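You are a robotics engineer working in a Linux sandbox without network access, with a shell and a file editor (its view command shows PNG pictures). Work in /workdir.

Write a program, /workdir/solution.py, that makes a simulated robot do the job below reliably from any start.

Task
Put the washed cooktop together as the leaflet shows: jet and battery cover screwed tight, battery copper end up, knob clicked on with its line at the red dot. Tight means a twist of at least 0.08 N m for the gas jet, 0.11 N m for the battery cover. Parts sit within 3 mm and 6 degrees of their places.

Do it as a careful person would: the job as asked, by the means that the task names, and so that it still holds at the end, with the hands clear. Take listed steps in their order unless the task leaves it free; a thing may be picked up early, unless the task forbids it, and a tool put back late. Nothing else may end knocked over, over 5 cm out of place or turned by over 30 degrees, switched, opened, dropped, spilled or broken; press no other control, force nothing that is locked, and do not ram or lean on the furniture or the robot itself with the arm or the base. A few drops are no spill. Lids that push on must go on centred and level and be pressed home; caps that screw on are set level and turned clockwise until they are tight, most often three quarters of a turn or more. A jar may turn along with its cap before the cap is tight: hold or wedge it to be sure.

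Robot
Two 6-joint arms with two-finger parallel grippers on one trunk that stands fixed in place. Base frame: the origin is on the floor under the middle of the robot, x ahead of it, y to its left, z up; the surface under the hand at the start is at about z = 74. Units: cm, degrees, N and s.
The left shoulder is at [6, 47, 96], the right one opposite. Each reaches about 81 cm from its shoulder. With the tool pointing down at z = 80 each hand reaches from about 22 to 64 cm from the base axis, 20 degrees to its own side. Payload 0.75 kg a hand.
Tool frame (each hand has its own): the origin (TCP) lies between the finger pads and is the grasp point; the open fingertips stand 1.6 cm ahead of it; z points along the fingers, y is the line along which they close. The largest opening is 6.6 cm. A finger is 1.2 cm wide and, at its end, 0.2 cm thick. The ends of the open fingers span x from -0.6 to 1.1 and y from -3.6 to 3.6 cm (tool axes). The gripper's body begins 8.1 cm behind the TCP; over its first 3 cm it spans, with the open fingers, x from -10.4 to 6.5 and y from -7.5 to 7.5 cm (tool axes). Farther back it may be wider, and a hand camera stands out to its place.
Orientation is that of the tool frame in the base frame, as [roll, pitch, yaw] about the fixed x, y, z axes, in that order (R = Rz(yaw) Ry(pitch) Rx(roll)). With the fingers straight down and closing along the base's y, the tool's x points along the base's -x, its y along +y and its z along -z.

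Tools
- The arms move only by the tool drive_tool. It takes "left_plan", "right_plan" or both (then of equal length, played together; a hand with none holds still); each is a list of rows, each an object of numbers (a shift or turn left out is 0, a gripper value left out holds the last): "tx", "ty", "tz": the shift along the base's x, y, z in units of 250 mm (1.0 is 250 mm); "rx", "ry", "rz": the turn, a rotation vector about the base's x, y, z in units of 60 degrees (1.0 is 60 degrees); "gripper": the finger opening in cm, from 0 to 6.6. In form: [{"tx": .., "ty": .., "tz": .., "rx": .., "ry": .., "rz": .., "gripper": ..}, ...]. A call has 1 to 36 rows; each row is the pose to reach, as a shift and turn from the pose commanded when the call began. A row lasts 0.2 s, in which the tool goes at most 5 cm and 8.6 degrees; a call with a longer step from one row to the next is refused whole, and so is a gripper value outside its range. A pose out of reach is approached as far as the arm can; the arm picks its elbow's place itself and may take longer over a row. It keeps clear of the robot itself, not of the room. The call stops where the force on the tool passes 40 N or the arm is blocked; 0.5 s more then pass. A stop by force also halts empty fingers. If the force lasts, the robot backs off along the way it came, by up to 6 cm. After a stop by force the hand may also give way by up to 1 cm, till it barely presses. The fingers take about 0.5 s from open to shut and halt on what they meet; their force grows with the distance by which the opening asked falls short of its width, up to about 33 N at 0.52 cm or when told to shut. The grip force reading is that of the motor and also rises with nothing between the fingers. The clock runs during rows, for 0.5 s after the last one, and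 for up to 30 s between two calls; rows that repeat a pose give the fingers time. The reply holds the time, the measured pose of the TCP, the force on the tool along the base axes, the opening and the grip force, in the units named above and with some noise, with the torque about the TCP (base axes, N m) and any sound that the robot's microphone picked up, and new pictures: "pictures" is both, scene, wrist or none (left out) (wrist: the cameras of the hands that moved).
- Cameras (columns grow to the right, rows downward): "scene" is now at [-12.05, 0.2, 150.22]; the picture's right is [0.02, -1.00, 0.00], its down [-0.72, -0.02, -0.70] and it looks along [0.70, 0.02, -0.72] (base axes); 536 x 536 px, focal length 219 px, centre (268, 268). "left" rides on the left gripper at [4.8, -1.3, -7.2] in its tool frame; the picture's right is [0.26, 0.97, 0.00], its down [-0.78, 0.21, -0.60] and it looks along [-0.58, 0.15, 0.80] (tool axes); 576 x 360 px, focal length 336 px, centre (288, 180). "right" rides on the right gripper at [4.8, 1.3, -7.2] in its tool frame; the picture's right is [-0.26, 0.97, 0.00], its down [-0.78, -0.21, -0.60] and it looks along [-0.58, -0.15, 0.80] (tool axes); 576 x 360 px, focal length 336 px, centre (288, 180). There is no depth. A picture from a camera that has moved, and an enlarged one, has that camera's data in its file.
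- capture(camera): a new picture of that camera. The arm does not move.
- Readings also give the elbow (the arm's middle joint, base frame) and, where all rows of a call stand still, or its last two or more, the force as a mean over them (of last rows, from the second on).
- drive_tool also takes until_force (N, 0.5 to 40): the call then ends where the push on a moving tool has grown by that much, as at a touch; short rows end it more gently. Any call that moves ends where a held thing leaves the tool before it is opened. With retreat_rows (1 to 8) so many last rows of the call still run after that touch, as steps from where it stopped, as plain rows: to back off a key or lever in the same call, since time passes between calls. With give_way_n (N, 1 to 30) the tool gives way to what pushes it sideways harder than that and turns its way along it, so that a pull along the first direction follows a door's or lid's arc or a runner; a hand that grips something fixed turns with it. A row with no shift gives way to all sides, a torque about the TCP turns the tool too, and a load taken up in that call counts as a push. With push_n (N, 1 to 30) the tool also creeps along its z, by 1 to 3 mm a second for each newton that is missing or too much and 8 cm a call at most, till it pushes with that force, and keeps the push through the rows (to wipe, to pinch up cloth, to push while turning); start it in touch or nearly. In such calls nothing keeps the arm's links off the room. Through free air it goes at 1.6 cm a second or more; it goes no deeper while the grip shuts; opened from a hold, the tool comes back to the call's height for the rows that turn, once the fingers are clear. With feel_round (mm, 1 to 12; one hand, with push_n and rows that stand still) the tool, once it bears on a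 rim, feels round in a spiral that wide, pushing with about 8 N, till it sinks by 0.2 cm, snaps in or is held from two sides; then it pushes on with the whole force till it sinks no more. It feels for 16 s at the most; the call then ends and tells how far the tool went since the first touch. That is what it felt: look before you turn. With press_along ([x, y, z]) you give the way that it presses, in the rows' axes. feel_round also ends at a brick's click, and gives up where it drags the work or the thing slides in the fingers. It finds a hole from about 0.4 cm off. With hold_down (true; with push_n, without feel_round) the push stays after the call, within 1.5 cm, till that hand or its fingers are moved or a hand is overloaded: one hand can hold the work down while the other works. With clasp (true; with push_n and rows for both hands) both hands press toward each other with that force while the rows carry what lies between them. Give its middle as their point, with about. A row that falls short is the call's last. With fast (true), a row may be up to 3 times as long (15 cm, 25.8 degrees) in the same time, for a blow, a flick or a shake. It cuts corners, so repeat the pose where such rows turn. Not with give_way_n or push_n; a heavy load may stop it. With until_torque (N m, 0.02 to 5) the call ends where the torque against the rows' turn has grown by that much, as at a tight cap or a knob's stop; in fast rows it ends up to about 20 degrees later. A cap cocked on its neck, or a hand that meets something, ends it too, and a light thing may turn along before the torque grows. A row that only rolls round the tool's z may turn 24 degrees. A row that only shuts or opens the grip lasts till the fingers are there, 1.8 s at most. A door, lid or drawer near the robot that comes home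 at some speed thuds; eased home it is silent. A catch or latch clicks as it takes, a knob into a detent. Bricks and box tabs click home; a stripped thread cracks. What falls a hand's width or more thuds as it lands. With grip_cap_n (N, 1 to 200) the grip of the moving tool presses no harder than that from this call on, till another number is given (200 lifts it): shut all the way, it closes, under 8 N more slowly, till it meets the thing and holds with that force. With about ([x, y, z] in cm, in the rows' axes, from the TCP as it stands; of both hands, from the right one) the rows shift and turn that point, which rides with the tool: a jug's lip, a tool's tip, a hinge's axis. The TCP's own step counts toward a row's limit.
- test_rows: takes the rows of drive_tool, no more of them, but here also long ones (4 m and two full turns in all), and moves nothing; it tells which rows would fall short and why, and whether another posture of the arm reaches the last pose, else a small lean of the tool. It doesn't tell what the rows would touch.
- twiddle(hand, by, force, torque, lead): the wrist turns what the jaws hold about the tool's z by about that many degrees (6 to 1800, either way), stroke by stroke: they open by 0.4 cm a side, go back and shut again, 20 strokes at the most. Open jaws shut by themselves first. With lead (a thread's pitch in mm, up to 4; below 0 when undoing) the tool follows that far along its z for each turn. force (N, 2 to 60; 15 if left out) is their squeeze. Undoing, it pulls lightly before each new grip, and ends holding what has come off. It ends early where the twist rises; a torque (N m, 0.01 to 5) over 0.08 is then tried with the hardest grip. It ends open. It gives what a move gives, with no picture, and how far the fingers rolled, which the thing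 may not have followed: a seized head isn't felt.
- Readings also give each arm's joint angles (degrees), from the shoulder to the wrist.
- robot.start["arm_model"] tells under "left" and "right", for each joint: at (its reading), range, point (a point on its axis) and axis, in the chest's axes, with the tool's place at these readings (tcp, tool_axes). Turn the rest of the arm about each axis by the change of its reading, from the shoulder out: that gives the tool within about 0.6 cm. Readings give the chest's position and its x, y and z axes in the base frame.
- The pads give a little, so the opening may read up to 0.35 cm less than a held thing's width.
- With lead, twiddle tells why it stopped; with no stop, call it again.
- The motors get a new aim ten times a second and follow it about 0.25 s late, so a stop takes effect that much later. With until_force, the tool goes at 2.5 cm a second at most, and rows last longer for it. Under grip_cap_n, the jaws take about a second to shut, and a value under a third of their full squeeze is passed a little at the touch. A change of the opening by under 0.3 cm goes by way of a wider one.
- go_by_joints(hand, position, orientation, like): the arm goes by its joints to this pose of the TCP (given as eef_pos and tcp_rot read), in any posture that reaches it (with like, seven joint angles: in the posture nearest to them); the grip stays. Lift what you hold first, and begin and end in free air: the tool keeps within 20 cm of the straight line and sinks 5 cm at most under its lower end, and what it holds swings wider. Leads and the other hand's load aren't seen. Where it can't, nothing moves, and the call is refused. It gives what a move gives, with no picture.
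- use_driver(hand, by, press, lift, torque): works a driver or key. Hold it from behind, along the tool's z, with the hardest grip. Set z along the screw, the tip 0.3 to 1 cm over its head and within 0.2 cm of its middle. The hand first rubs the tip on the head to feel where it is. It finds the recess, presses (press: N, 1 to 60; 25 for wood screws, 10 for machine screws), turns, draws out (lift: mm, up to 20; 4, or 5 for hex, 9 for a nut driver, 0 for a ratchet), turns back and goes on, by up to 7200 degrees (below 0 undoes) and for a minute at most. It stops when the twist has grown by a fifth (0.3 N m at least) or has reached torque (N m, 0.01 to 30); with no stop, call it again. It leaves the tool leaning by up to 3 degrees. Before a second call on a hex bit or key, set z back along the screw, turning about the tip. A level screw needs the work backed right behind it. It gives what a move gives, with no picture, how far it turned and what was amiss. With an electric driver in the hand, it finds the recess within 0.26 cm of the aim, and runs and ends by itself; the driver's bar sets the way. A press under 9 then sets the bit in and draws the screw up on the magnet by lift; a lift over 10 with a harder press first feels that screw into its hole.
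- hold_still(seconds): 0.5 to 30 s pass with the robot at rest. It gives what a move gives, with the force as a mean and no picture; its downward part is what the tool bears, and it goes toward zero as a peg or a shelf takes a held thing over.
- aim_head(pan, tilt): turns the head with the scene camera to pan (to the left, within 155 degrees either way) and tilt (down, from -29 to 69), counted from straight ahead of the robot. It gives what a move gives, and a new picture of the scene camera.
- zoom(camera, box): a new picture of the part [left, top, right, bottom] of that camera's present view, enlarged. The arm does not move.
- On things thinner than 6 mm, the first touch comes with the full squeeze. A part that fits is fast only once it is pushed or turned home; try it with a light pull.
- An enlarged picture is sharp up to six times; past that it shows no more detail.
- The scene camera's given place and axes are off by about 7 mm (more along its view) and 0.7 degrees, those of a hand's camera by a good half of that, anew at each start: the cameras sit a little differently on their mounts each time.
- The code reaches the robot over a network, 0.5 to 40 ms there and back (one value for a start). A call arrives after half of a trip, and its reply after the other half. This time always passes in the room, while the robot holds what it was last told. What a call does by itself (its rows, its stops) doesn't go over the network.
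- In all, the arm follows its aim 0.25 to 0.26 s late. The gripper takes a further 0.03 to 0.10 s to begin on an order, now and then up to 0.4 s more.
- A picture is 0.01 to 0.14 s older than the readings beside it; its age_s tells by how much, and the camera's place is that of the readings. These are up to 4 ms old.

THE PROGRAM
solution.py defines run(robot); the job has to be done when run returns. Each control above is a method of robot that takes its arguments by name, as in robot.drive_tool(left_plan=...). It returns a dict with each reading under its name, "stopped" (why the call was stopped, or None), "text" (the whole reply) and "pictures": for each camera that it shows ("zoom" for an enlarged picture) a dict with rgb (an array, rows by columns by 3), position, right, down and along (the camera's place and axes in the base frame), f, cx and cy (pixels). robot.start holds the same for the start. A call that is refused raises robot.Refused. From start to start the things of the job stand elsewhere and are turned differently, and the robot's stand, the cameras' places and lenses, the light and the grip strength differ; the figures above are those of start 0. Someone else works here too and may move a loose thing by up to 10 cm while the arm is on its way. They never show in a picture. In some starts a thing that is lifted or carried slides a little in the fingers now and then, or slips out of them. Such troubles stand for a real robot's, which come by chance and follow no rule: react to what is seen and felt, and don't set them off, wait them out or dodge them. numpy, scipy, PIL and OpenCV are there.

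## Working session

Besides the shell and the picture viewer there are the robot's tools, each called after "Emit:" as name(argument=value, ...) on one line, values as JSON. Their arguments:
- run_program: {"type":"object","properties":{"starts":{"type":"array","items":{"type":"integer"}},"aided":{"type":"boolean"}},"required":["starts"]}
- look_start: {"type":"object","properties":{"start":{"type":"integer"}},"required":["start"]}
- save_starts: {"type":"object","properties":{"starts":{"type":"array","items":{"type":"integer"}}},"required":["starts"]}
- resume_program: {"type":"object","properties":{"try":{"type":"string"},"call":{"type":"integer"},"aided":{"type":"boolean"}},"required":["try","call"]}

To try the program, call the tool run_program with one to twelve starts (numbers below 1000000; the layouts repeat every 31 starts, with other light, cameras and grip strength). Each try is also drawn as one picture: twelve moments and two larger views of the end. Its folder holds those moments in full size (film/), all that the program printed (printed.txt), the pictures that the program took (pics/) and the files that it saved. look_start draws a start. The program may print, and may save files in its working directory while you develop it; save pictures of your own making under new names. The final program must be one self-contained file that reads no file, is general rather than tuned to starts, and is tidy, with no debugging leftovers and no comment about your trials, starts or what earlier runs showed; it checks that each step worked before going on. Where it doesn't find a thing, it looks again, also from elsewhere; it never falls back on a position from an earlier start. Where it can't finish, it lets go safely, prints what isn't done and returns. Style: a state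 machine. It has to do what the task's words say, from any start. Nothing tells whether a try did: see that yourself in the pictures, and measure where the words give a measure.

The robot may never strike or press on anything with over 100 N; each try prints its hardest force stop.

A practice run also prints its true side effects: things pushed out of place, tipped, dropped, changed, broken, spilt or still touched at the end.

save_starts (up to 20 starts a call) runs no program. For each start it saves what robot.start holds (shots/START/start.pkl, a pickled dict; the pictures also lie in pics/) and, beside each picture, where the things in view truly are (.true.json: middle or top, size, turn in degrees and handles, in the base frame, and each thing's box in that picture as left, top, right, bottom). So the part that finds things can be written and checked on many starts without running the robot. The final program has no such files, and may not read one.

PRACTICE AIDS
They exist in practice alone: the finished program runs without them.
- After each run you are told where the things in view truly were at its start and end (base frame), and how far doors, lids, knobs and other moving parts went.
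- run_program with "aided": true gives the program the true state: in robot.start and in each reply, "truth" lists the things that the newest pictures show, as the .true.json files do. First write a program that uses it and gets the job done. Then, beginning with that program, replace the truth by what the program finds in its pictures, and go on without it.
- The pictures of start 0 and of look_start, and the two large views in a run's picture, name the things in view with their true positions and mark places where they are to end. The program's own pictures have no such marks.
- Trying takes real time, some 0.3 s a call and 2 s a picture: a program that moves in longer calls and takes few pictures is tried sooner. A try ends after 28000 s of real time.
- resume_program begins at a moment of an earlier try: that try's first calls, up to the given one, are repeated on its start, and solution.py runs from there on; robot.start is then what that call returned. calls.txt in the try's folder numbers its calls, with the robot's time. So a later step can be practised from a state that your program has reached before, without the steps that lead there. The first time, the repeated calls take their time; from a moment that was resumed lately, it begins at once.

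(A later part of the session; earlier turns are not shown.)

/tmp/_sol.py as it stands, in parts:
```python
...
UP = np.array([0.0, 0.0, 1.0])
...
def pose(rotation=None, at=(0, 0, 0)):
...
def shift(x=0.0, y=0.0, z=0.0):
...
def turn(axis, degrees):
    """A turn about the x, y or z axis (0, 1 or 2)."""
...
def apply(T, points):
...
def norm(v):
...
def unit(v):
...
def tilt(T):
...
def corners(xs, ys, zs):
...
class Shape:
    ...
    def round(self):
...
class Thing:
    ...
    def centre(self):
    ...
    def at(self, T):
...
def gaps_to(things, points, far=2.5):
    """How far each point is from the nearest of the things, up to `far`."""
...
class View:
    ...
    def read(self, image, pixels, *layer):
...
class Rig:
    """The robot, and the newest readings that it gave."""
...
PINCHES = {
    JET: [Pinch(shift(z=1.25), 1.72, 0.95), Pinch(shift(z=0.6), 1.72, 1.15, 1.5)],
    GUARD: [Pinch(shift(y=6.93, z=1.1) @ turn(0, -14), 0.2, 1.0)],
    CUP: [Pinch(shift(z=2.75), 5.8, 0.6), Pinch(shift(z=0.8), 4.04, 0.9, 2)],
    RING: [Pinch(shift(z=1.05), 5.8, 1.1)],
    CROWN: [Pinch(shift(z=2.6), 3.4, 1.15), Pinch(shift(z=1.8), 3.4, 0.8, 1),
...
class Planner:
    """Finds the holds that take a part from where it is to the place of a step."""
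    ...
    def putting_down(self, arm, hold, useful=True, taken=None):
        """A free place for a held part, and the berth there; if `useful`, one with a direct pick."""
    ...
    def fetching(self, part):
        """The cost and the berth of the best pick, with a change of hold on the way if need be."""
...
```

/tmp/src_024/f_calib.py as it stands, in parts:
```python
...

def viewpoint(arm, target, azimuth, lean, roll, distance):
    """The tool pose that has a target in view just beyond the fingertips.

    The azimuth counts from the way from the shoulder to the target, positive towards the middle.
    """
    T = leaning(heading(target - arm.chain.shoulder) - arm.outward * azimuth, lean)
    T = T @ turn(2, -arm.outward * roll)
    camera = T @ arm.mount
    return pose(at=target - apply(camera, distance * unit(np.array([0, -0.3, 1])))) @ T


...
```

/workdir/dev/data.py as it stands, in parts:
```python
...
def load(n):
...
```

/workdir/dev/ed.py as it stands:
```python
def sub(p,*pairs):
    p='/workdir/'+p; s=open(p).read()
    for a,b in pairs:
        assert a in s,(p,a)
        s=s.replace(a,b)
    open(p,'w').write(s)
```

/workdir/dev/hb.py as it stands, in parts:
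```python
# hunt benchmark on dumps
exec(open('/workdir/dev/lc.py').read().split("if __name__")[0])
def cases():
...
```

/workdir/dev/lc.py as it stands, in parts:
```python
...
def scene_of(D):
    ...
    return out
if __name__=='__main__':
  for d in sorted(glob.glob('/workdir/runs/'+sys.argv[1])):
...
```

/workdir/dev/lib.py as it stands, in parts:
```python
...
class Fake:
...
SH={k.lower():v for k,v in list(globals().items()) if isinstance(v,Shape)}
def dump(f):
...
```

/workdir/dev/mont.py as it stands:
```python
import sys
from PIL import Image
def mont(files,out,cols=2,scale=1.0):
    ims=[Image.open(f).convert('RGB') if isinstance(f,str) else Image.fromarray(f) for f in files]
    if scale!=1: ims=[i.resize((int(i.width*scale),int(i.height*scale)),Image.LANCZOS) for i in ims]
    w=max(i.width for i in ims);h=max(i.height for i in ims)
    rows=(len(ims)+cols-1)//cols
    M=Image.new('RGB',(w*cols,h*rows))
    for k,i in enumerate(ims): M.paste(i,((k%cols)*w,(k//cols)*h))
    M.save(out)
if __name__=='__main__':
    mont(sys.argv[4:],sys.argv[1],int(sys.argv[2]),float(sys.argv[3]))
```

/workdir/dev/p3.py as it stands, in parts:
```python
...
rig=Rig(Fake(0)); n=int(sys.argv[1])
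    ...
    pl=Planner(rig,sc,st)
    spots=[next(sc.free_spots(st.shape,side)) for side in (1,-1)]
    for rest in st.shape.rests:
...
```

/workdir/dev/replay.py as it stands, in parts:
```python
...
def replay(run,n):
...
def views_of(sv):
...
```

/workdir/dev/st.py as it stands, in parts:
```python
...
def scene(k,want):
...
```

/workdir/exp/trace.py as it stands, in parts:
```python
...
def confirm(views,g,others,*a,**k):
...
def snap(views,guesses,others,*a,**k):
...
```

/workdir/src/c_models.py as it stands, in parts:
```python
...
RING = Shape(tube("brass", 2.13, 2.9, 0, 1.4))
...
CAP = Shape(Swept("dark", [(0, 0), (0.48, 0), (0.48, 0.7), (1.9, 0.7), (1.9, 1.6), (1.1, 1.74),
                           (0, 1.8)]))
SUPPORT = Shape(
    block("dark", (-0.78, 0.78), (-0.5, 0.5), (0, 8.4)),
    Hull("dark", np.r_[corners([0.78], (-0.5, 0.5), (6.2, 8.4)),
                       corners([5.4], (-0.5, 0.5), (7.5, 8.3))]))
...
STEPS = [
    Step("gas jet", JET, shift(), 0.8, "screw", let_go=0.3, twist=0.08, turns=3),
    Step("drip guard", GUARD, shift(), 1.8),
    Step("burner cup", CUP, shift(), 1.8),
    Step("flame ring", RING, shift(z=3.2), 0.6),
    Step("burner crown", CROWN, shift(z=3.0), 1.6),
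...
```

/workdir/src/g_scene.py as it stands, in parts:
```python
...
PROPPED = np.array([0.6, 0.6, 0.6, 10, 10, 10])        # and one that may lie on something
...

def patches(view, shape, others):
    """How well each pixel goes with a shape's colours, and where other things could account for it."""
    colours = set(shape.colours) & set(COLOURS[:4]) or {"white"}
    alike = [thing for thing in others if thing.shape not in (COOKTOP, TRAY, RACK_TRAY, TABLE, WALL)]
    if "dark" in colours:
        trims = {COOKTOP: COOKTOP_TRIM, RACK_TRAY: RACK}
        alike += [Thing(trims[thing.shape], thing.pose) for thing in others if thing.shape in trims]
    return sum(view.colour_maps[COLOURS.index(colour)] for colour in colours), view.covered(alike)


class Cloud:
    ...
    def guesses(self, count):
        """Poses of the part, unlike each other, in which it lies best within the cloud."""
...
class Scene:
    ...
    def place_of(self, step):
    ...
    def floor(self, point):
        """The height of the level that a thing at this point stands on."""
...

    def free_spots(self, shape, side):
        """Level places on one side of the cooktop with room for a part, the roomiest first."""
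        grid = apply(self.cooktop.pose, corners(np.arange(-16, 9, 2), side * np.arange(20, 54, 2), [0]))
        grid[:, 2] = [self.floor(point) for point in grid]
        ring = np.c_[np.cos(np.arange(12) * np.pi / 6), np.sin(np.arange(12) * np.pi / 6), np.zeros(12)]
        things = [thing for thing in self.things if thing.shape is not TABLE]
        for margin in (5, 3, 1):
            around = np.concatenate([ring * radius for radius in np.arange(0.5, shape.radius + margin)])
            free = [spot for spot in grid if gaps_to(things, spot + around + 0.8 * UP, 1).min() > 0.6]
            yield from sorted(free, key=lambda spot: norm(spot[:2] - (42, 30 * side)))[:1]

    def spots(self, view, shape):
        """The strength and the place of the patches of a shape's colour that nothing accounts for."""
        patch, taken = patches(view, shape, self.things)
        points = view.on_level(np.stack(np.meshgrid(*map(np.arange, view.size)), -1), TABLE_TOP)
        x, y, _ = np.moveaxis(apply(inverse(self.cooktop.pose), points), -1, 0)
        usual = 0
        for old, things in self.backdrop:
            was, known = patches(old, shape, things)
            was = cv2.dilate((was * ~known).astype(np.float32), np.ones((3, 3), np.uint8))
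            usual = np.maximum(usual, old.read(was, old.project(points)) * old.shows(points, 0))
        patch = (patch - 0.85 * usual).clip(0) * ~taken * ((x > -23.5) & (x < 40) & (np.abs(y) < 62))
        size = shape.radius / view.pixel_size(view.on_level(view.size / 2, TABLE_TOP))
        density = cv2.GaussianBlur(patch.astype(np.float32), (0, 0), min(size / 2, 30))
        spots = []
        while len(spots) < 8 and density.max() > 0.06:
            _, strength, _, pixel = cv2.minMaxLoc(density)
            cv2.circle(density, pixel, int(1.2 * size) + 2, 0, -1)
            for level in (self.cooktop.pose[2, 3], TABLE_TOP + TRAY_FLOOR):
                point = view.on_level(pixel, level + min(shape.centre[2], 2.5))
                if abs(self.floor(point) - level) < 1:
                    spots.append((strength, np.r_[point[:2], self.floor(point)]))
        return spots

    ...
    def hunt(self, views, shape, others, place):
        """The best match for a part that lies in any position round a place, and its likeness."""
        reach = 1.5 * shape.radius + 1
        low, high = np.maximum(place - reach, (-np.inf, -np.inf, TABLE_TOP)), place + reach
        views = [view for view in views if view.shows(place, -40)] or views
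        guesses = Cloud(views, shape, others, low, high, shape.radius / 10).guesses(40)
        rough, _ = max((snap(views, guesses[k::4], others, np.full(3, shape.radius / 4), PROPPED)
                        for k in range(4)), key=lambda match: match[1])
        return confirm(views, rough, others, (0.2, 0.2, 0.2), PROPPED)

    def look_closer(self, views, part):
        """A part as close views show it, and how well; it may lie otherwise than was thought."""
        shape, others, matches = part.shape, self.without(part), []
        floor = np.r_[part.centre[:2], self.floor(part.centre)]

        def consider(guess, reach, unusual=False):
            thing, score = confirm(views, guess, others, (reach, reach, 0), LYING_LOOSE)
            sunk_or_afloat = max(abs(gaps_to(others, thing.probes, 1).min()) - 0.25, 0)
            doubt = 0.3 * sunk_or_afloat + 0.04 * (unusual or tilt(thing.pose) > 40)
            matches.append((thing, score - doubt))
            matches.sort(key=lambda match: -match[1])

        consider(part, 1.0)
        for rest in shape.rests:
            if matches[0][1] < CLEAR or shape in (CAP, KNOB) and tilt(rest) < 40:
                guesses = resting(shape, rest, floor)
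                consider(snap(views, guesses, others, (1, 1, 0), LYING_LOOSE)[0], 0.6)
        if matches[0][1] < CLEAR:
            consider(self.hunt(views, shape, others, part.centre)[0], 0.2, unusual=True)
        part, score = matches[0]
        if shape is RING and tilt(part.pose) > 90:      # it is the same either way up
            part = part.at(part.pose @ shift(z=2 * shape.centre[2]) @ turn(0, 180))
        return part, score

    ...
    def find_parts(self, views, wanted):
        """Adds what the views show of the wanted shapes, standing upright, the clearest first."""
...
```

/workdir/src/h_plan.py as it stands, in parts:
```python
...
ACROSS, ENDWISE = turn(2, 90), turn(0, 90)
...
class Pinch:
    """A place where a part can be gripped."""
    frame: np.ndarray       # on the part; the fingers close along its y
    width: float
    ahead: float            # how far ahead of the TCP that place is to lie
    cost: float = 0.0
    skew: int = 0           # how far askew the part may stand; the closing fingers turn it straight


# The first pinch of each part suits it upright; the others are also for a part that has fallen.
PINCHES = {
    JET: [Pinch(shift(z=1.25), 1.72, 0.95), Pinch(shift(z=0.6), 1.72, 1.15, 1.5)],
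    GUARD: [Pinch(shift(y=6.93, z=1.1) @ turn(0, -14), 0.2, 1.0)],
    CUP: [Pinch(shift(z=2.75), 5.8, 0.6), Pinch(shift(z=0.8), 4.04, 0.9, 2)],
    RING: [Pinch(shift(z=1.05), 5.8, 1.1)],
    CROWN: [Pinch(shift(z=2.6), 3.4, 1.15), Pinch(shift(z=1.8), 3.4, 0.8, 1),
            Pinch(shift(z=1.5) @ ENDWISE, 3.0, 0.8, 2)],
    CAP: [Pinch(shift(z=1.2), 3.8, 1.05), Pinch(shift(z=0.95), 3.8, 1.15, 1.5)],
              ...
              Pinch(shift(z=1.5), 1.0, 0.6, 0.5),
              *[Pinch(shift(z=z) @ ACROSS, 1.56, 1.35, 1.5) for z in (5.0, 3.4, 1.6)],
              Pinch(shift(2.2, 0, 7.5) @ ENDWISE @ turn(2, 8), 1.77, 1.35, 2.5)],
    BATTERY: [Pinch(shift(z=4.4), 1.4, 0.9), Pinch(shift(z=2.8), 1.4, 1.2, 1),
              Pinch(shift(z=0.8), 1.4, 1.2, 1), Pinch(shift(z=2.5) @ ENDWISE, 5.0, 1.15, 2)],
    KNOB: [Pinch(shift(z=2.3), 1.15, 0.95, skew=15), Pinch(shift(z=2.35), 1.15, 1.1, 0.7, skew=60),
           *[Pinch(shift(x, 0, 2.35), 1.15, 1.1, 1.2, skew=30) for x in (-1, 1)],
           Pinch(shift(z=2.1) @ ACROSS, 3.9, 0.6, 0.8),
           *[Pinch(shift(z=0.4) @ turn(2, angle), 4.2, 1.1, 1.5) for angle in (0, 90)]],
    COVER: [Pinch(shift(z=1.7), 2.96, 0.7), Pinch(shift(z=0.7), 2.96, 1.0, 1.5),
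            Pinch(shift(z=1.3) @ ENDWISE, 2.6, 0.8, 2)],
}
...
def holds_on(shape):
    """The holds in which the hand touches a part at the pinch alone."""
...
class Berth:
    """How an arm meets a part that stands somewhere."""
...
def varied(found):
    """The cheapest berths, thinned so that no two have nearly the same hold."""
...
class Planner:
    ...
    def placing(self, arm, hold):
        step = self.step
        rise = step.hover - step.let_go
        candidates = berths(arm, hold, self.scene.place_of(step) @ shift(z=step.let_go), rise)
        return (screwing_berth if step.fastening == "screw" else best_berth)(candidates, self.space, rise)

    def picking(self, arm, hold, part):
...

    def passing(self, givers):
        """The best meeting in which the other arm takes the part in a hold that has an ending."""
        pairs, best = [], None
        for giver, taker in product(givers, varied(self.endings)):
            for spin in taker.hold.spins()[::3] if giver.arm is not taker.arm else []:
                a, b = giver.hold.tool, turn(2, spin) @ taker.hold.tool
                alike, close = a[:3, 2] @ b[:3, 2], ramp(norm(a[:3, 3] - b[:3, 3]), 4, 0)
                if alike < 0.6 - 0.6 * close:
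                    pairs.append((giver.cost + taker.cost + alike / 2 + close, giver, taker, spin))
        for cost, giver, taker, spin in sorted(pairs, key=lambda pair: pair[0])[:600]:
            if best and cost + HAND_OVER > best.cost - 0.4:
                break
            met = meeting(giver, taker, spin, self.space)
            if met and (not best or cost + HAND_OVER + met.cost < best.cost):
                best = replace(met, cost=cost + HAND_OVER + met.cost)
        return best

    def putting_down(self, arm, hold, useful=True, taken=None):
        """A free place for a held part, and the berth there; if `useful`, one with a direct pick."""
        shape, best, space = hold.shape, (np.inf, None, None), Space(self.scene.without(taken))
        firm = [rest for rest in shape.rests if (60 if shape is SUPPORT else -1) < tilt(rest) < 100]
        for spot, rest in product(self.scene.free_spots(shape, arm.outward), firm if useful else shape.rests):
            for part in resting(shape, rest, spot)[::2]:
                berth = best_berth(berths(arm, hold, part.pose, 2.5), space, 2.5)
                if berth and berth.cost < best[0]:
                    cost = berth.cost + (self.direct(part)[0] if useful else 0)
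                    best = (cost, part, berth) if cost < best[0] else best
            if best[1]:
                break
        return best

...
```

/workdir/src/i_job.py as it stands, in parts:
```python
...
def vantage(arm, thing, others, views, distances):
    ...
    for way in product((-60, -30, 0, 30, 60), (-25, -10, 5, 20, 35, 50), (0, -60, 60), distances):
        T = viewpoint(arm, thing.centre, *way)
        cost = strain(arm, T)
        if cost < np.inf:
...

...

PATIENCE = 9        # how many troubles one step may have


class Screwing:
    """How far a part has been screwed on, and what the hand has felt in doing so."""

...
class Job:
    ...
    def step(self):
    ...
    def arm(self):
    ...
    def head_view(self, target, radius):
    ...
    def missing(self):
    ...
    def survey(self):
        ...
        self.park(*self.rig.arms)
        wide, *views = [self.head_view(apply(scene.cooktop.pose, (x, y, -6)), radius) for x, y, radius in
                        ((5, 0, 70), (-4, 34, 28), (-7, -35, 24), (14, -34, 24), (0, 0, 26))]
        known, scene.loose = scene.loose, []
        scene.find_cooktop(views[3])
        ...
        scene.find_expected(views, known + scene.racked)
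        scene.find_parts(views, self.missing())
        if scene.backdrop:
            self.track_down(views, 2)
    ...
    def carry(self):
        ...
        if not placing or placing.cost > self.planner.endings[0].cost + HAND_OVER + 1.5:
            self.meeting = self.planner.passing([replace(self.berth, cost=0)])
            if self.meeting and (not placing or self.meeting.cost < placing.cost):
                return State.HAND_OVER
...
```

```bash
cd /workdir && grep -v "push\|reg \|search\|settle" runs/027_start3/trace.txt | cut -c1-200 | grep -n -B22 -A12 "STOP.*force"; python3 dev/mont.py /tmp/m.jpg 1 1 runs/027_start3/o033*.jpg runs/027_start3/o043*.jpg runs/027_start3/o053*.jpg
```

```text
58- 422.9   advance left -0.03 dt 8.5
59- 424.1   grip right 0 -> 0.96 33.0 
60- 426.8 CARRY pan support 1
61- 426.8 HAND_OVER pan support 1
62- 440.4   snap o011_hand_over_support.jpg score 0.61 moved [ 0.46 -0.13 -0.48 -1.35 -0.01 -1.11] at [42.    2.01 96.69] tilt 45.42
63- 463.0   advance left -0.1 dt 8.5
64- 465.1   grip left 0 -> 1.76 33.3 
65- 466.2   grip right 2.1 -> 2.06 0.1 
66- 468.8 CARRY pan support 1
67- 488.5 ALIGN pan support 1 q2=62 left str0 pinch10 lean82 az-22 cost3.6
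68- 498.5   snap o012_align_support.jpg score 0.64 moved [ 1.01  0.41  0.02  0.87 -2.34  3.13] at [63.23 -0.5  88.01] tilt 2.11
69- 498.5   misplacement [0.98 3.09 3.92]
70- 502.0   snap o013_align_support.jpg score 0.63 moved [-0.    0.06 -0.    0.17 -0.03 -0.27] at [62.44 -0.66 87.59] tilt 0.08
71- 502.0   misplacement [0.03 2.59 0.09]
72- 502.0 INSERT pan support 1
73- 510.6    circle 0.15 h 1.69
74- 517.2   advance left -0.02 dt 15.2
75- 517.2 CHECK pan support 1
76- 519.2   grip left 2.87 -> 2.88 0.0 
77- 521.2   snap o014_check_support.jpg score 0.64 moved [-0.05  0.01 -0.03  1.45  1.94  1.58] at [62.61 -0.72 85.15] tilt 2.93
78- 521.2   misplacement [0.07 0.05 2.93]
79- 521.2 CHOOSE pan support 2
80: 533.3   STOP stopped in row 3 (left hand): the force on the tool passed its limit at 40 N (the readings are from after the stop); the commanded pose is now the measured one
81- 533.3 TROUBLE the left arm was stopped: stopped in row 3 (left hand): the force on the tool passed its limit at 40 N (the readings are from after the stop); the commanded pose is now the measured one
82- 533.3 RECOVER pan support 2
83- 533.3 SURVEY pan support 2
84- 547.2   TRUTH [('pan support fi', [55.9, 18.7, 74.9], 90)]
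85- 547.2   found [('support', [45.2, -24.8, 78.6], 0), ('support', [51.2, -24.8, 78.6], 0), ('guard', [55.2, 36.1, 75.3], 0), ('cover', [38.2, 20.4, 75.7], 0), ('cap', [72.8, -31.8, 74.9], 0), ('jet', [
86- 547.2 CHOOSE pan support 2
87- 570.8   snap o015_closer_support.jpg score 0.68 moved [ 0.04 -0.03  0.09 -0.76 -0.91 -0.06] at [ 39.19 -24.81  78.66] tilt 1.05
88- 570.8   cpu 14.53
89- 570.8 PICK pan support 2 q2=82 right str0 pinch3 lean36 az-89 cost0.9
90- 580.6   snap o016_pick_support.jpg score 0.61 moved [-0.04 -0.   -0.   -0.1  -0.22 -0.44] at [ 39.15 -24.81  78.65] tilt 1.28
91- 590.2   advance left -0.0 dt 9.6
92- 591.4   grip right 0 -> 0.93 32.8 
```

View /tmp/m.jpg

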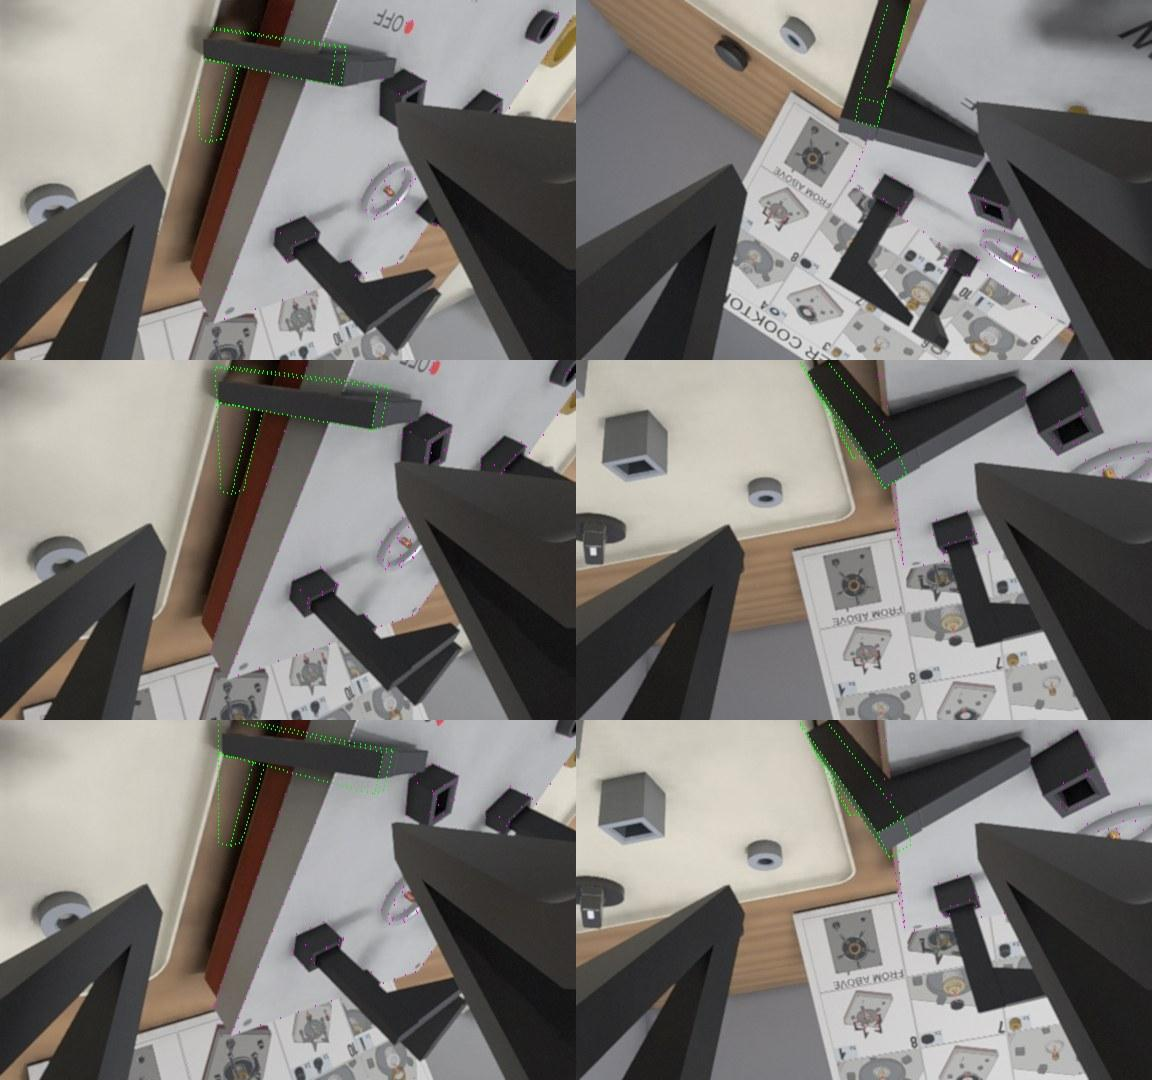

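```bash
cd /workdir && grep -n "" runs/027_start3/calls.txt | awk -F'[ :]+' '{print}' | grep -n " 5[12][0-9]\.\| 53[0-9]\." | cut -c1-260 | head -30; ls runs/027_start3/film | head -30; python3 dev/mont.py /tmp/m.jpg 1 1 runs/027_start3/o013*.jpg runs/027_start3/o014*.jpg
```

```text
213:213:213 510.6 s drive_tool
214:214:214 511.5 s drive_tool
215:215:215 512.5 s drive_tool
216:216:216 513.4 s drive_tool
217:217:217 514.3 s drive_tool
218:218:218 515.3 s drive_tool
219:219:219 516.2 s drive_tool
220:220:220 517.2 s drive_tool
221:221:221 518.1 s drive_tool
222:222:222 519.2 s drive_tool
223:223:223 521.2 s drive_tool
224:224:224 521.2 s zoom
225:225:225 521.6 s capture
226:226:226 521.6 s zoom
227:227:227 533.3 s drive_tool
228:228:228 537.3 s drive_tool
00_0s.png
01_60s.png
02_113s.png
03_277s.png
04_460s.png
05_706s.png
06_1033s.png
07_1297s.png
08_1606s.png
09_2100s.png
10_2607s.png
11_3120s.png
```

View /tmp/m.jpg

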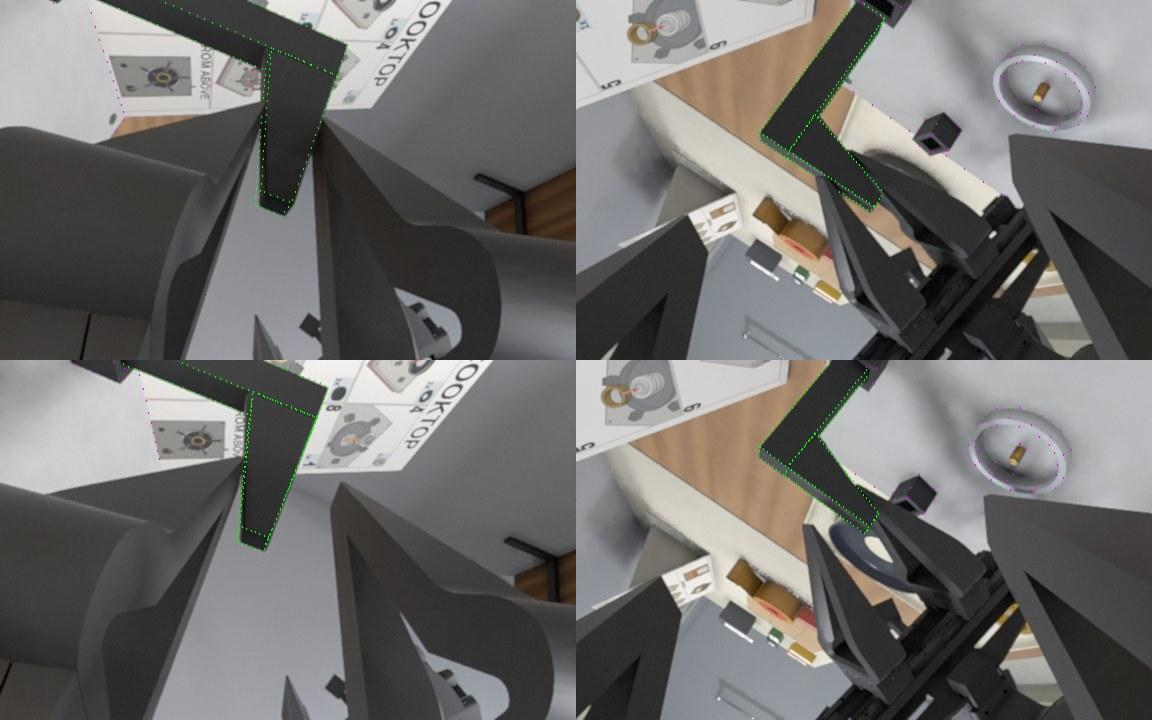

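```bash
cd /workdir && cat > /tmp/t4.py <<'EOF'
exec(open('/workdir/dev/lc.py').read().split("if __name__")[0])
D=dump('/workdir/runs/027_start16/o033_closer_cap.pkl'); sc=scene_of(D); rig=Rig(Fake(16))
NM={id(v):k for k,v in SH.items()}
print([(NM[id(t.shape)],t.centre.round(1).tolist()) for t in D['o']])
sc.fitted=[t for t in sc.loose if t.centre[2]>80.9]; sc.loose=[t for t in sc.loose if t not in sc.fitted]
part=D['t']; sc.loose.append(part); st=STEPS[5]; pl=Planner(rig,sc,st)
print(len(pl.endings),[(b.arm.side,PINCHES[CAP].index(b.hold.pinch),int(180-tilt(b.hold.tool)),round(b.cost,1)) for b in pl.endings])
c,pick=pl.fetching(part); print(c,pick.arm.side,180-tilt(pick.hold.tool),180-tilt(pick.tool),pick.cost)
sc.loose.remove(part)
print(list(sc.free_spots(CAP,-1)))
print(pl.putting_down(pick.arm,pick.hold,useful=False)[:2])
EOF
python3 /tmp/t4.py
```

```text
[('cooktop', [51.2, -1.6, 80.3]), ('cooktop_foot', [51.2, -1.6, 76.0]), ('tray', [49.3, 28.8, 74.8]), ('rack_tray', [48.7, -31.9, 75.7]), ('table', [72.5, 0.0, 71.5]), ('trunk', [-5.5, 0.0, 80.5]), ('leaflet', [85.2, -6.3, 86.9]), ('wall', [59.5, -70.0, 119.0]), ('cover', [35.3, 47.0, 75.3]), ('support', [38.1, -25.2, 78.6]), ('support', [44.1, -25.1, 78.6]), ('support', [50.1, -25.0, 78.6]), ('support', [38.3, -38.2, 78.6]), ('support', [44.3, -38.1, 78.6]), ('knob', [55.6, -31.4, 75.8]), ('battery', [48.2, -41.7, 76.9]), ('jet', [54.7, -1.6, 81.9]), ('guard', [54.6, -1.6, 81.7]), ('cup', [54.7, -1.7, 82.7]), ('ring', [54.6, -1.6, 84.7])]
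76 [('right', 0, 42, np.float64(0.3)), ('right', 0, 36, np.float64(0.4)), ('right', 0, 48, np.float64(0.4)), ('left', 0, 42, np.float64(0.4)), ('left', 0, 48, np.float64(0.5)), ('right', 0, 30, np.float64(0.5)), ('right', 0, 54, np.float64(0.6)), ('left', 0, 36, np.float64(0.6)), ('right', 0, 48, np.float64(0.6)), ('left', 0, 54, np.float64(0.7)), ('right', 0, 54, np.float64(0.7)), ('right', 0, 41, np.float64(0.7)), ('left', 0, 48, np.float64(0.7)), ('left', 0, 54, np.float64(0.7)), ('right', 0, 59, np.float64(0.7)), ('right', 0, 35, np.float64(0.8)), ('left', 0, 59, np.float64(0.8)), ('right', 0, 60, np.float64(0.8)), ('left', 0, 60, np.float64(0.8)), ('left', 0, 41, np.float64(0.8)), ('right', 0, 65, np.float64(1.0)), ('right', 0, 30, np.float64(1.0)), ('left', 0, 65, np.float64(1.0)), ('right', 1, 42, np.float64(1.0)), ('right', 1, 36, np.float64(1.1)), ('right', 0, 72, np.float64(1.1)), ('right', 1, 48, np.float64(1.2)), ('left', 1, 42, np.float64(1.2)), ('left', 0, 35, np.float64(1.2)), ('left', 1, 48, np.float64(1.2)), ('left', 0, 72, np.float64(1.2)), ('right', 1, 30, np.float64(1.3)), ('right', 0, 78, np.float64(1.3)), ('left', 1, 36, np.float64(1.4)), ('right', 1, 54, np.float64(1.4)), ('right', 1, 48, np.float64(1.4)), ('right', 1, 41, np.float64(1.4)), ('left', 1, 54, np.float64(1.4)), ('right', 1, 54, np.float64(1.4)), ('left', 0, 78, np.float64(1.4)), ('right', 0, 66, np.float64(1.5)), ('left', 1, 48, np.float64(1.5)), ('left', 1, 54, np.float64(1.5)), ('right', 1, 59, np.float64(1.5)), ('right', 1, 35, np.float64(1.5)), ('left', 0, 66, np.float64(1.5)), ('left', 1, 59, np.float64(1.5)), ('right', 1, 60, np.float64(1.6)), ('left', 1, 41, np.float64(1.6)), ('left', 1, 60, np.float64(1.6)), ('right', 0, 24, np.float64(1.6)), ('right', 1, 65, np.float64(1.7)),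 ('left', 0, 30, np.float64(1.7)), ('right', 1, 30, np.float64(1.8)), ('left', 1, 65, np.float64(1.8)), ('right', 1, 72, np.float64(1.9)), ('left', 1, 35, np.float64(1.9)), ('left', 1, 72, np.float64(2.0)), ('right', 1, 78, np.float64(2.1)), ('right', 0, 83, np.float64(2.1)), ('right', 0, 71, np.float64(2.2)), ('right', 1, 66, np.float64(2.2)), ('left', 1, 78, np.float64(2.2)), ('left', 0, 83, np.float64(2.2)), ('right', 0, 24, np.float64(2.3)), ('right', 1, 24, np.float64(2.3)), ('left', 1, 30, np.float64(2.4)), ('left', 0, 71, np.float64(2.4)), ('left', 1, 66, np.float64(2.4)), ('left', 0, 30, np.float64(2.5)), ('right', 1, 71, np.float64(2.8)), ('right', 1, 24, np.float64(3.0)), ('right', 1, 83, np.float64(3.0)), ('left', 1, 71, np.float64(3.1)), ('left', 1, 30, np.float64(3.1)), ('left', 1, 83, np.float64(3.2))]
15.288720650699556 right 6.0 18.67022198023713 0.2887206506995555
[array([ 40.78, -33.62,  74.4 ]), array([ 40.77, -31.62,  74.4 ])]
(inf, None)
```

```bash
cd /workdir && ls runs/027_start16/pics | grep zoom | sed -n 1,14p; python3 - <<'EOF'
import glob,json
from PIL import Image
fs=sorted(glob.glob('/workdir/runs/027_start16/pics/*scene.png')+glob.glob('/workdir/runs/027_start16/pics/*zoom.png'),key=lambda s:int(s.split('/')[-1].split('_')[0]))
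fs=[f for f in fs if json.load(open(f[:-4]+'.json'))['position'][2]>140]
w=[f for f in fs if json.load(open(f[:-4]+'.json'))['f']<420]
print(len(fs),[(f.split('/')[-1],json.load(open(f[:-4]+'.json'))['f']) for f in w][-6:])
a=Image.open(w[-2]).convert('RGB'); b=Image.open('/workdir/runs/027_start3/pics/000_scene.png').convert('RGB')
im=Image.new('RGB',(1400,700)); im.paste(a.resize((700,700)),(0,0)); im.paste(b.resize((700,700)),(700,0)); im.save('/tmp/m.jpg')
EOF
```

```text
004_zoom.json
004_zoom.png
060_zoom.json
060_zoom.png
061_zoom.json
061_zoom.png
062_zoom.json
062_zoom.png
063_zoom.json
063_zoom.png
064_zoom.json
064_zoom.png
075_zoom.json
075_zoom.png
107 [('744_zoom.png', 393.0), ('768_zoom.png', 393.0), ('791_zoom.png', 393.0), ('815_zoom.png', 393.0), ('838_zoom.png', 393.0), ('876_zoom.png', 393.0)]
```

View /tmp/m.jpg

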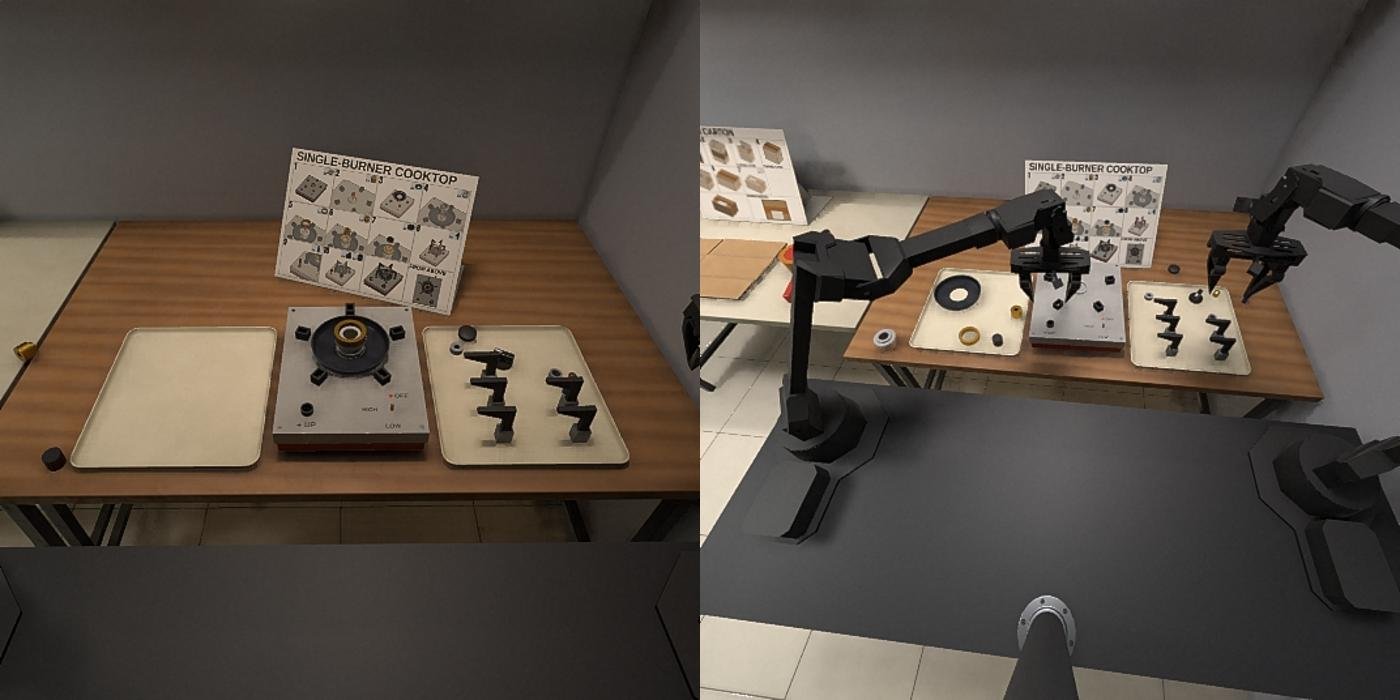

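```bash
cd /workdir && cat > /tmp/e.py <<'EOF'
exec(open('/workdir/dev/ed.py').read())
sub('src/h_plan.py',
('''    skew: int = 0           # how far askew the part may stand; the closing fingers turn it straight
''','''    skew: int = 0           # how far askew the part may stand; the closing fingers turn it straight
    fits: bool = True       # whether the part may be set in its place by it, and not just picked up
'''),
('# The first pinch of each part suits it upright; the others are also for a part that has fallen.\n',''),
('Pinch(shift(z=0.8), 4.04, 0.9, 2)]','Pinch(shift(z=0.8), 4.04, 0.9, 2, fits=False)]'),
('Pinch(shift(z=1.5) @ ENDWISE, 3.0, 0.8, 2)]','Pinch(shift(z=1.5) @ ENDWISE, 3.0, 0.8, 2, fits=False)]'),
('1.56, 1.35, 1.5) for z','1.56, 1.35, 1.5, fits=False) for z'),
('1.77, 1.35, 2.5)]','1.77, 1.35, 2.5, fits=False)]'),
('''Pinch(shift(z=0.8), 1.4, 1.2, 1), Pinch(shift(z=2.5) @ ENDWISE, 5.0, 1.15, 2)]''','''Pinch(shift(z=0.8), 1.4, 1.2, 1, fits=False),
              Pinch(shift(z=2.5) @ ENDWISE, 5.0, 1.15, 2, fits=False)]'''),
('''           Pinch(shift(z=2.1) @ ACROSS, 3.9, 0.6, 0.8),
           *[Pinch(shift(z=0.4) @ turn(2, angle), 4.2, 1.1, 1.5) for angle in (0, 90)]],''',
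'''           Pinch(shift(z=2.1) @ ACROSS, 3.9, 0.6, 0.8), Pinch(shift(z=0.4), 4.2, 1.1, 1.5),
           Pinch(shift(z=0.4) @ ACROSS, 4.2, 1.1, 1.5, fits=False)],'''),
('2.6, 0.8, 2)]','2.6, 0.8, 2, fits=False)]'),
('''        step = self.step
        rise = step.hover - step.let_go
''','''        step = self.step
        if not hold.pinch.fits:
            return None
        rise = step.hover - step.let_go
'''),
('''    def passing(self, givers):
        """The best meeting in which the other arm takes the part in a hold that has an ending."""
        pairs, best = [], None
        for giver, taker in product(givers, varied(self.endings)):
''','''    def passing(self, givers, takers=None):
        """The best meeting in which the other arm takes the part, by default in an ending's hold."""
        pairs, best = [], None
        for giver, taker in product(givers, takers or varied(self.endings)):
'''),
('''    def putting_down(self''','''    def relaying(self, giver):
        """The first of two meetings that bring the part back to the giver's arm in a better hold."""
        other = self.rig.other(giver.arm)
        takers = [Berth(other, hold, 0, None, hold.pinch.cost) for hold in holds_on(self.step.shape)[::7]]
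        for _ in range(12):
            met = self.passing([giver], takers)
            if not met or self.passing([met.taking]):
                return met
            takers = [taker for taker in takers if taker.hold is not met.taking.hold]

    def putting_down(self'''))
sub('src/i_job.py',
('''            self.meeting = self.planner.passing([replace(self.berth, cost=0)])
''','''            giver = replace(self.berth, cost=0)
            self.meeting = self.planner.passing([giver])
            if not placing and not self.meeting:
                self.meeting = self.planner.relaying(giver)
'''),
('''        wide, *views = [self.head_view(apply(scene.cooktop.pose, (x, y, -6)), radius) for x, y, radius in
                        ((5, 0, 70), (-4, 34, 28), (-7, -35, 24), (14, -34, 24), (0, 0, 26))]
''','''        wide, *views = [self.head_view(apply(scene.cooktop.pose, (x, y, -6)), radius)
                        for x, y, radius in HEAD_VIEWS]
'''),
('''        scene.find_parts(views, self.missing())
        if scene.backdrop:''','''        scene.find_parts(views[:4], self.missing())
        if scene.backdrop:'''),
('''PATIENCE = 9        # how many troubles one step may have
''','''PATIENCE = 9        # how many troubles one step may have
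# Middles and radii, from the cooktop: the whole table, the left and the right tray, the back right,
# the cooktop itself, and the rest of the left side, where a dropped part may roll to.
HEAD_VIEWS = [(5, 0, 70), (-4, 34, 28), (-7, -35, 24), (14, -34, 24), (0, 0, 26), (20, 36, 24), (-4, 58, 24)]
'''),
('''        T = viewpoint(arm, thing.centre, *way)
''','''        T = viewpoint(arm, thing.centre, *way, thing.shape.radius)
'''))
sub('src/f_calib.py',
('def viewpoint(arm, target, azimuth, lean, roll, distance):','def viewpoint(arm, target, azimuth, lean, roll, distance, radius=0.0):'),
('''    camera = T @ arm.mount
    return pose(at=target - apply(camera, distance * unit(np.array([0, -0.3, 1])))) @ T''',
'''    ray = unit(np.array([0, max(radius / distance - 0.47, -0.3), 1]))
    return pose(at=target - apply(T @ arm.mount, distance * ray)) @ T'''))
s=open('/workdir/src/g_scene.py').read()
a=s.index('    def free_spots'); b=s.index('    def spots(')
s=s[:a]+'''    def free_spots(self, shape, side):
        """Level places with room for a part, on one side of the cooktop or on it, the best first."""
        grid = corners(np.arange(-16, 13, 2), side * np.arange(20, 54, 2), [0])
        grid = apply(self.cooktop.pose, np.r_[grid, [(-14, 0, 0)] * bool(shape.radius < 4) or grid[:1]])
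        grid[:, 2] = [self.floor(point) for point in grid]
        ring = np.array([turn(2, angle)[:3, 0] for angle in range(0, 360, 20)])
        radii = np.arange(0.5, shape.radius + 6)
        points = grid[:, None, None] + radii[:, None, None] * ring + 0.8 * UP
        free = gaps_to(self.things, points.reshape(-1, 3), 1).reshape(points.shape[:3]).min(2) > 0.6
        room = np.cumprod(free, 1).sum(1) - shape.radius
        spots = []
        for k in np.argsort(norm(grid[:, :2] - (42, 30 * side)) / 10 - room):
            if room[k] > 0.5 and all(norm(grid[k] - spot) > 7 for spot in spots):
                spots.append(grid[k])
        return spots[:6]

'''+s[b:]
s=s.replace('''        grid = corners(np.arange(-16, 13, 2), side * np.arange(20, 54, 2), [0])
        grid = apply(self.cooktop.pose, np.r_[grid, [(-14, 0, 0)] * bool(shape.radius < 4) or grid[:1]])
''','''        grid = list(corners(np.arange(-16, 13, 2), side * np.arange(20, 54, 2), [0]))
        grid = apply(self.cooktop.pose, grid + ([(-14, 0, 0)] if shape.radius < 4 else []))
''')
open('/workdir/src/g_scene.py','w').write(s)
sub('src/g_scene.py',
('(np.abs(y) < 62))','(y > -62) & (y < 68))'),
('''        rough, _ = max((snap(views, guesses[k::4], others, np.full(3, shape.radius / 4), PROPPED)
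                        for k in range(4)), key=lambda match: match[1])
        return confirm(views, rough, others, (0.2, 0.2, 0.2), PROPPED)
''','''        reach = np.full(3, shape.radius / 4)
        rough = [snap(views, guesses[k::4], others, reach, PROPPED) for k in range(4)]
        mirrored = [twin for part, _ in rough for twin in lookalikes(part)]
        rough += [snap(views, mirrored, others, reach, PROPPED)]
        return confirm(views, max(rough, key=lambda match: match[1])[0], others, (0.2, 0.2, 0.2), PROPPED)
'''),
('''def patches(view''','''def upended(part):
    return part.at(part.pose @ shift(z=2 * part.shape.centre[2]) @ turn(0, 180))


def lookalikes(part):
    """The part turned and upended in the ways that leave its axis where it is."""
    angles = [0] if part.shape.round else range(0, 360, 90)
    return [twin.at(twin.pose @ turn(2, angle)) for twin in (part, upended(part)) for angle in angles]


def patches(view'''),
('''            part = part.at(part.pose @ shift(z=2 * shape.centre[2]) @ turn(0, 180))
''','''            part = upended(part)
'''))
EOF
python3 /tmp/e.py; python3 dev/lint.py; sed -i 's/next(sc.free_spots(st.shape,side))/sc.free_spots(st.shape,side)[0]/' dev/p3.py; python3 /tmp/t4.py | tail -3; python3 dev/replay.py 027 3 0
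```

```text
undefined set()
unused ['align', 'check', 'click', 'hand_over', 'insert', 'put_down', 'recover', 'start_thread', 'tighten']
self attrs missing set()
       [  0.  ,   1.  ,   0.  , -53.62],
       [  0.  ,   0.  ,   1.  ,  74.  ],
       [  0.  ,   0.  ,   0.  ,   1.  ]])))
3 15 15 [5, 7, 7, 5, 7, 7, 7, 7, 7, 7, 7, 7, 7, 7, 7] [55.4  -0.93 80.8  -0.   -0.    1.45]
0 7 7 [13, 7, 7, 7, 5, 7, 7] [45.85 -0.94 80.8   0.    0.    0.68]
```

```bash
cd /workdir && cat > /tmp/t5.py <<'EOF'
exec(open('/workdir/dev/replay.py').read().split("if __name__")[0])
exec(open('/workdir/dev/lc.py').read().split("if __name__")[0].split("import os")[1])
SV=pickle.load(open('/tmp/sv_027_3.pkl','rb'))
for k,nm in ((6,'o033'),(7,'o043'),(8,'o048'),(9,'o050')):
    D=dump(f'/workdir/runs/027_start3/{nm}_closer_support.pkl'); sc=scene_of(D)
    V=views_of(SV[k])[1:]; t=time.time()
    p,s=sc.hunt(V,SUPPORT,sc.things,np.array([49.5,-15.26,76])); print(k,SV[k]['truth'],'wide',p.centre,tilt(p.pose),s,time.time()-t)
    p,s=sc.look_closer(D['v'],D['g'][0]); print('   close',p.centre,tilt(p.pose),s,time.time()-t,flush=True)
EOF
python3 /tmp/t5.py > /tmp/o0.txt 2>&1 &
cat > /tmp/t6.py <<'EOF'
exec(open('/workdir/dev/lc.py').read().split("if __name__")[0])
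D=dump('/workdir/runs/027_start0/o043_closer_support.pkl'); sc=scene_of(D); rig=Rig(Fake(0))
sc.fitted=[t for t in sc.loose if t.centre[2]>80.9]; sc.loose=[t for t in sc.loose if t not in sc.fitted]
sc.fitted+=[Thing(s.shape,sc.place_of(s)) for s in STEPS[:6]]
part=D['t']; sc.loose.append(part); st=STEPS[10]; t=time.time(); pl=Planner(rig,sc,st)
print(len(pl.endings),{b.arm.side for b in pl.endings},time.time()-t)
c,pick=pl.fetching(part); print(c,pick.arm.side,PINCHES[SUPPORT].index(pick.hold.pinch),time.time()-t)
m=pl.relaying(replace(pick,cost=0)); print(m and (m.cost,PINCHES[SUPPORT].index(m.taking.hold.pinch),180-tilt(m.taking.hold.tool)),time.time()-t)
m2=pl.passing([replace(m.taking,cost=0)]); print(m2.cost,m2.taking.arm.side,PINCHES[SUPPORT].index(m2.taking.hold.pinch),time.time()-t)
EOF
python3 /tmp/t6.py; wait; cat /tmp/o0.txt
```

```text
126 {'right'} 2.2748749256134033
16.416320937496334 right 9 9.60518765449524
(np.float64(2.013885757149427), 0, np.float64(54.0)) 10.429318904876709
4.940523221118692 right 3 10.465186357498169
6 [('pan support fi', [47.6, -13.0, 78.8], 23), ('pan support fi', [55.9, 18.7, 74.9], 90)] wide [ 47.67 -12.71  78.94] 23.09292768992225 0.6760795530408595 11.850448846817017
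   close [ 48.46 -14.07  80.84] 156.82157705661874 0.3201684792581917 27.433472633361816
7 [('pan support fi', [47.6, -13.0, 78.8], 23)] wide [ 47.65 -12.71  78.94] 156.88988537183602 0.6512356573825634 11.232571125030518
   close [ 49.88 -14.69  80.06] 157.12126022006822 0.35298229154580385 26.36150336265564
8 [('pan support fi', [47.6, -13.0, 78.8], 23)] wide [ 47.62 -12.7   78.96] 156.89960231920173 0.6458134231821582 11.171928644180298
   close [ 47.74 -12.66  78.83] 22.965814286065346 0.6053812739681594 27.20032548904419
9 [('pan support fi', [47.6, -13.0, 78.8], 23)] wide [ 47.16 -12.54  78.58] 15.087954206901216 0.5129146988713862 11.080095767974854
   close [ 50.24 -13.72  77.18] 87.72271770412532 0.277824611512834 24.07533884048462
```

```bash
cd /workdir && cat > /tmp/e.py <<'EOF'
exec(open('/workdir/dev/ed.py').read())
sub('src/g_scene.py',
('''        mirrored = [twin for part, _ in rough for twin in lookalikes(part)]
        rough += [snap(views, mirrored, others, reach, PROPPED)]
        return confirm(views, max(rough, key=lambda match: match[1])[0], others, (0.2, 0.2, 0.2), PROPPED)
''','''        rough.sort(key=lambda match: -match[1])
        rough += [snap(views, [twin], others, reach, PROPPED)
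                  for part, _ in rough[:2] for twin in lookalikes(part)[1:]]
        best, _ = max(rough, key=lambda match: match[1] - doubt(match[0], others))
        return confirm(views, best, others, (0.2, 0.2, 0.2), PROPPED)
'''),
('''            sunk_or_afloat = max(abs(gaps_to(others, thing.probes, 1).min()) - 0.25, 0)
            doubt = 0.3 * sunk_or_afloat + 0.04 * (unusual or tilt(thing.pose) > 40)
            matches.append((thing, score - doubt))
''','''            score -= doubt(thing, others) + 0.04 * (unusual or tilt(thing.pose) > 40)
            matches.append((thing, score))
'''),
('''def patches(view''','''def doubt(part, others):
    """How much less a match is worth for being sunk in the other things or afloat over them."""
    return 0.3 * max(abs(gaps_to(others, part.probes, 1).min()) - 0.25, 0)


def patches(view'''))
EOF
python3 /tmp/e.py; python3 /tmp/t5.py > /tmp/o0.txt 2>&1 &
cd /workdir; cat > /tmp/t2.py <<'EOF'
exec(open('/workdir/dev/hb.py').read().split("if __name__=='__main__':\n    C=")[0])
K=[k for k in pickle.load(open('/tmp/hb.pkl','rb')) if 'guard' not in k[1]]
K=[(d,n,None) for d,n,s,t in K]+[('/workdir/runs/024_start104',n+'_choose_cap',shift(62.47,-22.35,74.95)) for n in('o025','o045')]
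def ok(a,b):
    ang=np.degrees(np.arccos(np.clip(a.pose[:3,2]@b.pose[:3,2],-1,1)))
    if a.shape in(RING,): ang=min(ang,180-ang)
    return norm(a.centre-b.centre)<.3 and ang<10
rng=np.random.default_rng(1); tot=0
for d,n,P in K:
    D=dump(d+'/'+n+'.pkl'); sc=scene_of(D); V=D['v']; t=D['t'] if P is None else Thing(CAP,P); shape=t.shape; others=sc.things
    place=t.centre+np.r_[rng.uniform(-.7,.7,2)*shape.radius,0]
    r=sc.hunt(V,shape,others,place); tot+=ok(r[0],t)
    if not ok(r[0],t): print(os.path.basename(d),n,'%.2f'%r[1],tilt(r[0].pose),tilt(t.pose),r[0].centre-t.centre,flush=True)
print(tot,len(K))
EOF
python3 /tmp/t2.py; wait; cat /tmp/o0.txt
```

```text
026_start0 o001_choose_support 0.25 159.1850027028989 1.4891335883672598 [ 6.45 -0.37  1.48]
026_start16 o048_choose_crown 0.34 89.81414706998022 179.46052725519738 [-0.23  0.01 -0.38]
026_start2 o009_choose_knob 0.38 140.04334698143737 0.7594970945153103 [-0.41 -0.18 -0.37]
026_start20 o003_choose_jet 0.64 179.08779475813458 1.0080547695981654 [-0.    0.01 -0.44]
026_start20 o016_choose_cup 0.41 16.811450570301858 0.12264504304255469 [ 0.14 -0.45  0.48]
026_start3 o001_choose_support 0.49 80.68149379483381 0.7054088846186115 [1.46 7.39 0.04]
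026_start7 o001_choose_support 0.40 89.12539778003845 0.23346840535185692 [ 1.99 -4.49  1.21]
026_start7 o014_choose_support 0.35 124.70048362797584 61.707837934299924 [-0.99  1.3   5.63]
20 28
6 [('pan support fi', [47.6, -13.0, 78.8], 23), ('pan support fi', [55.9, 18.7, 74.9], 90)] wide [ 47.67 -12.71  78.94] 23.09292768992225 0.6760795530408595 11.850037813186646
   close [ 47.77 -12.66  78.79] 23.01324483858974 0.6139746884187204 29.432556867599487
7 [('pan support fi', [47.6, -13.0, 78.8], 23)] wide [ 47.71 -12.47  78.81] 20.604732124231717 0.6185464797506447 12.8945152759552
   close [ 49.88 -14.69  80.06] 157.12126022006822 0.35298229154580385 30.40631651878357
8 [('pan support fi', [47.6, -13.0, 78.8], 23)] wide [ 50.26 -15.23  78.71] 156.75563031017276 0.42941880710045055 11.209504842758179
   close [ 47.74 -12.66  78.83] 22.965814286065346 0.6053812739681594 26.63488745689392
9 [('pan support fi', [47.6, -13.0, 78.8], 23)] wide [ 43.6  -14.61  79.34] 110.75429211258442 0.42269219794157487 11.51528024673462
   close [ 50.24 -13.72  77.18] 87.72271770412532 0.277824611512834 26.43458604812622
```

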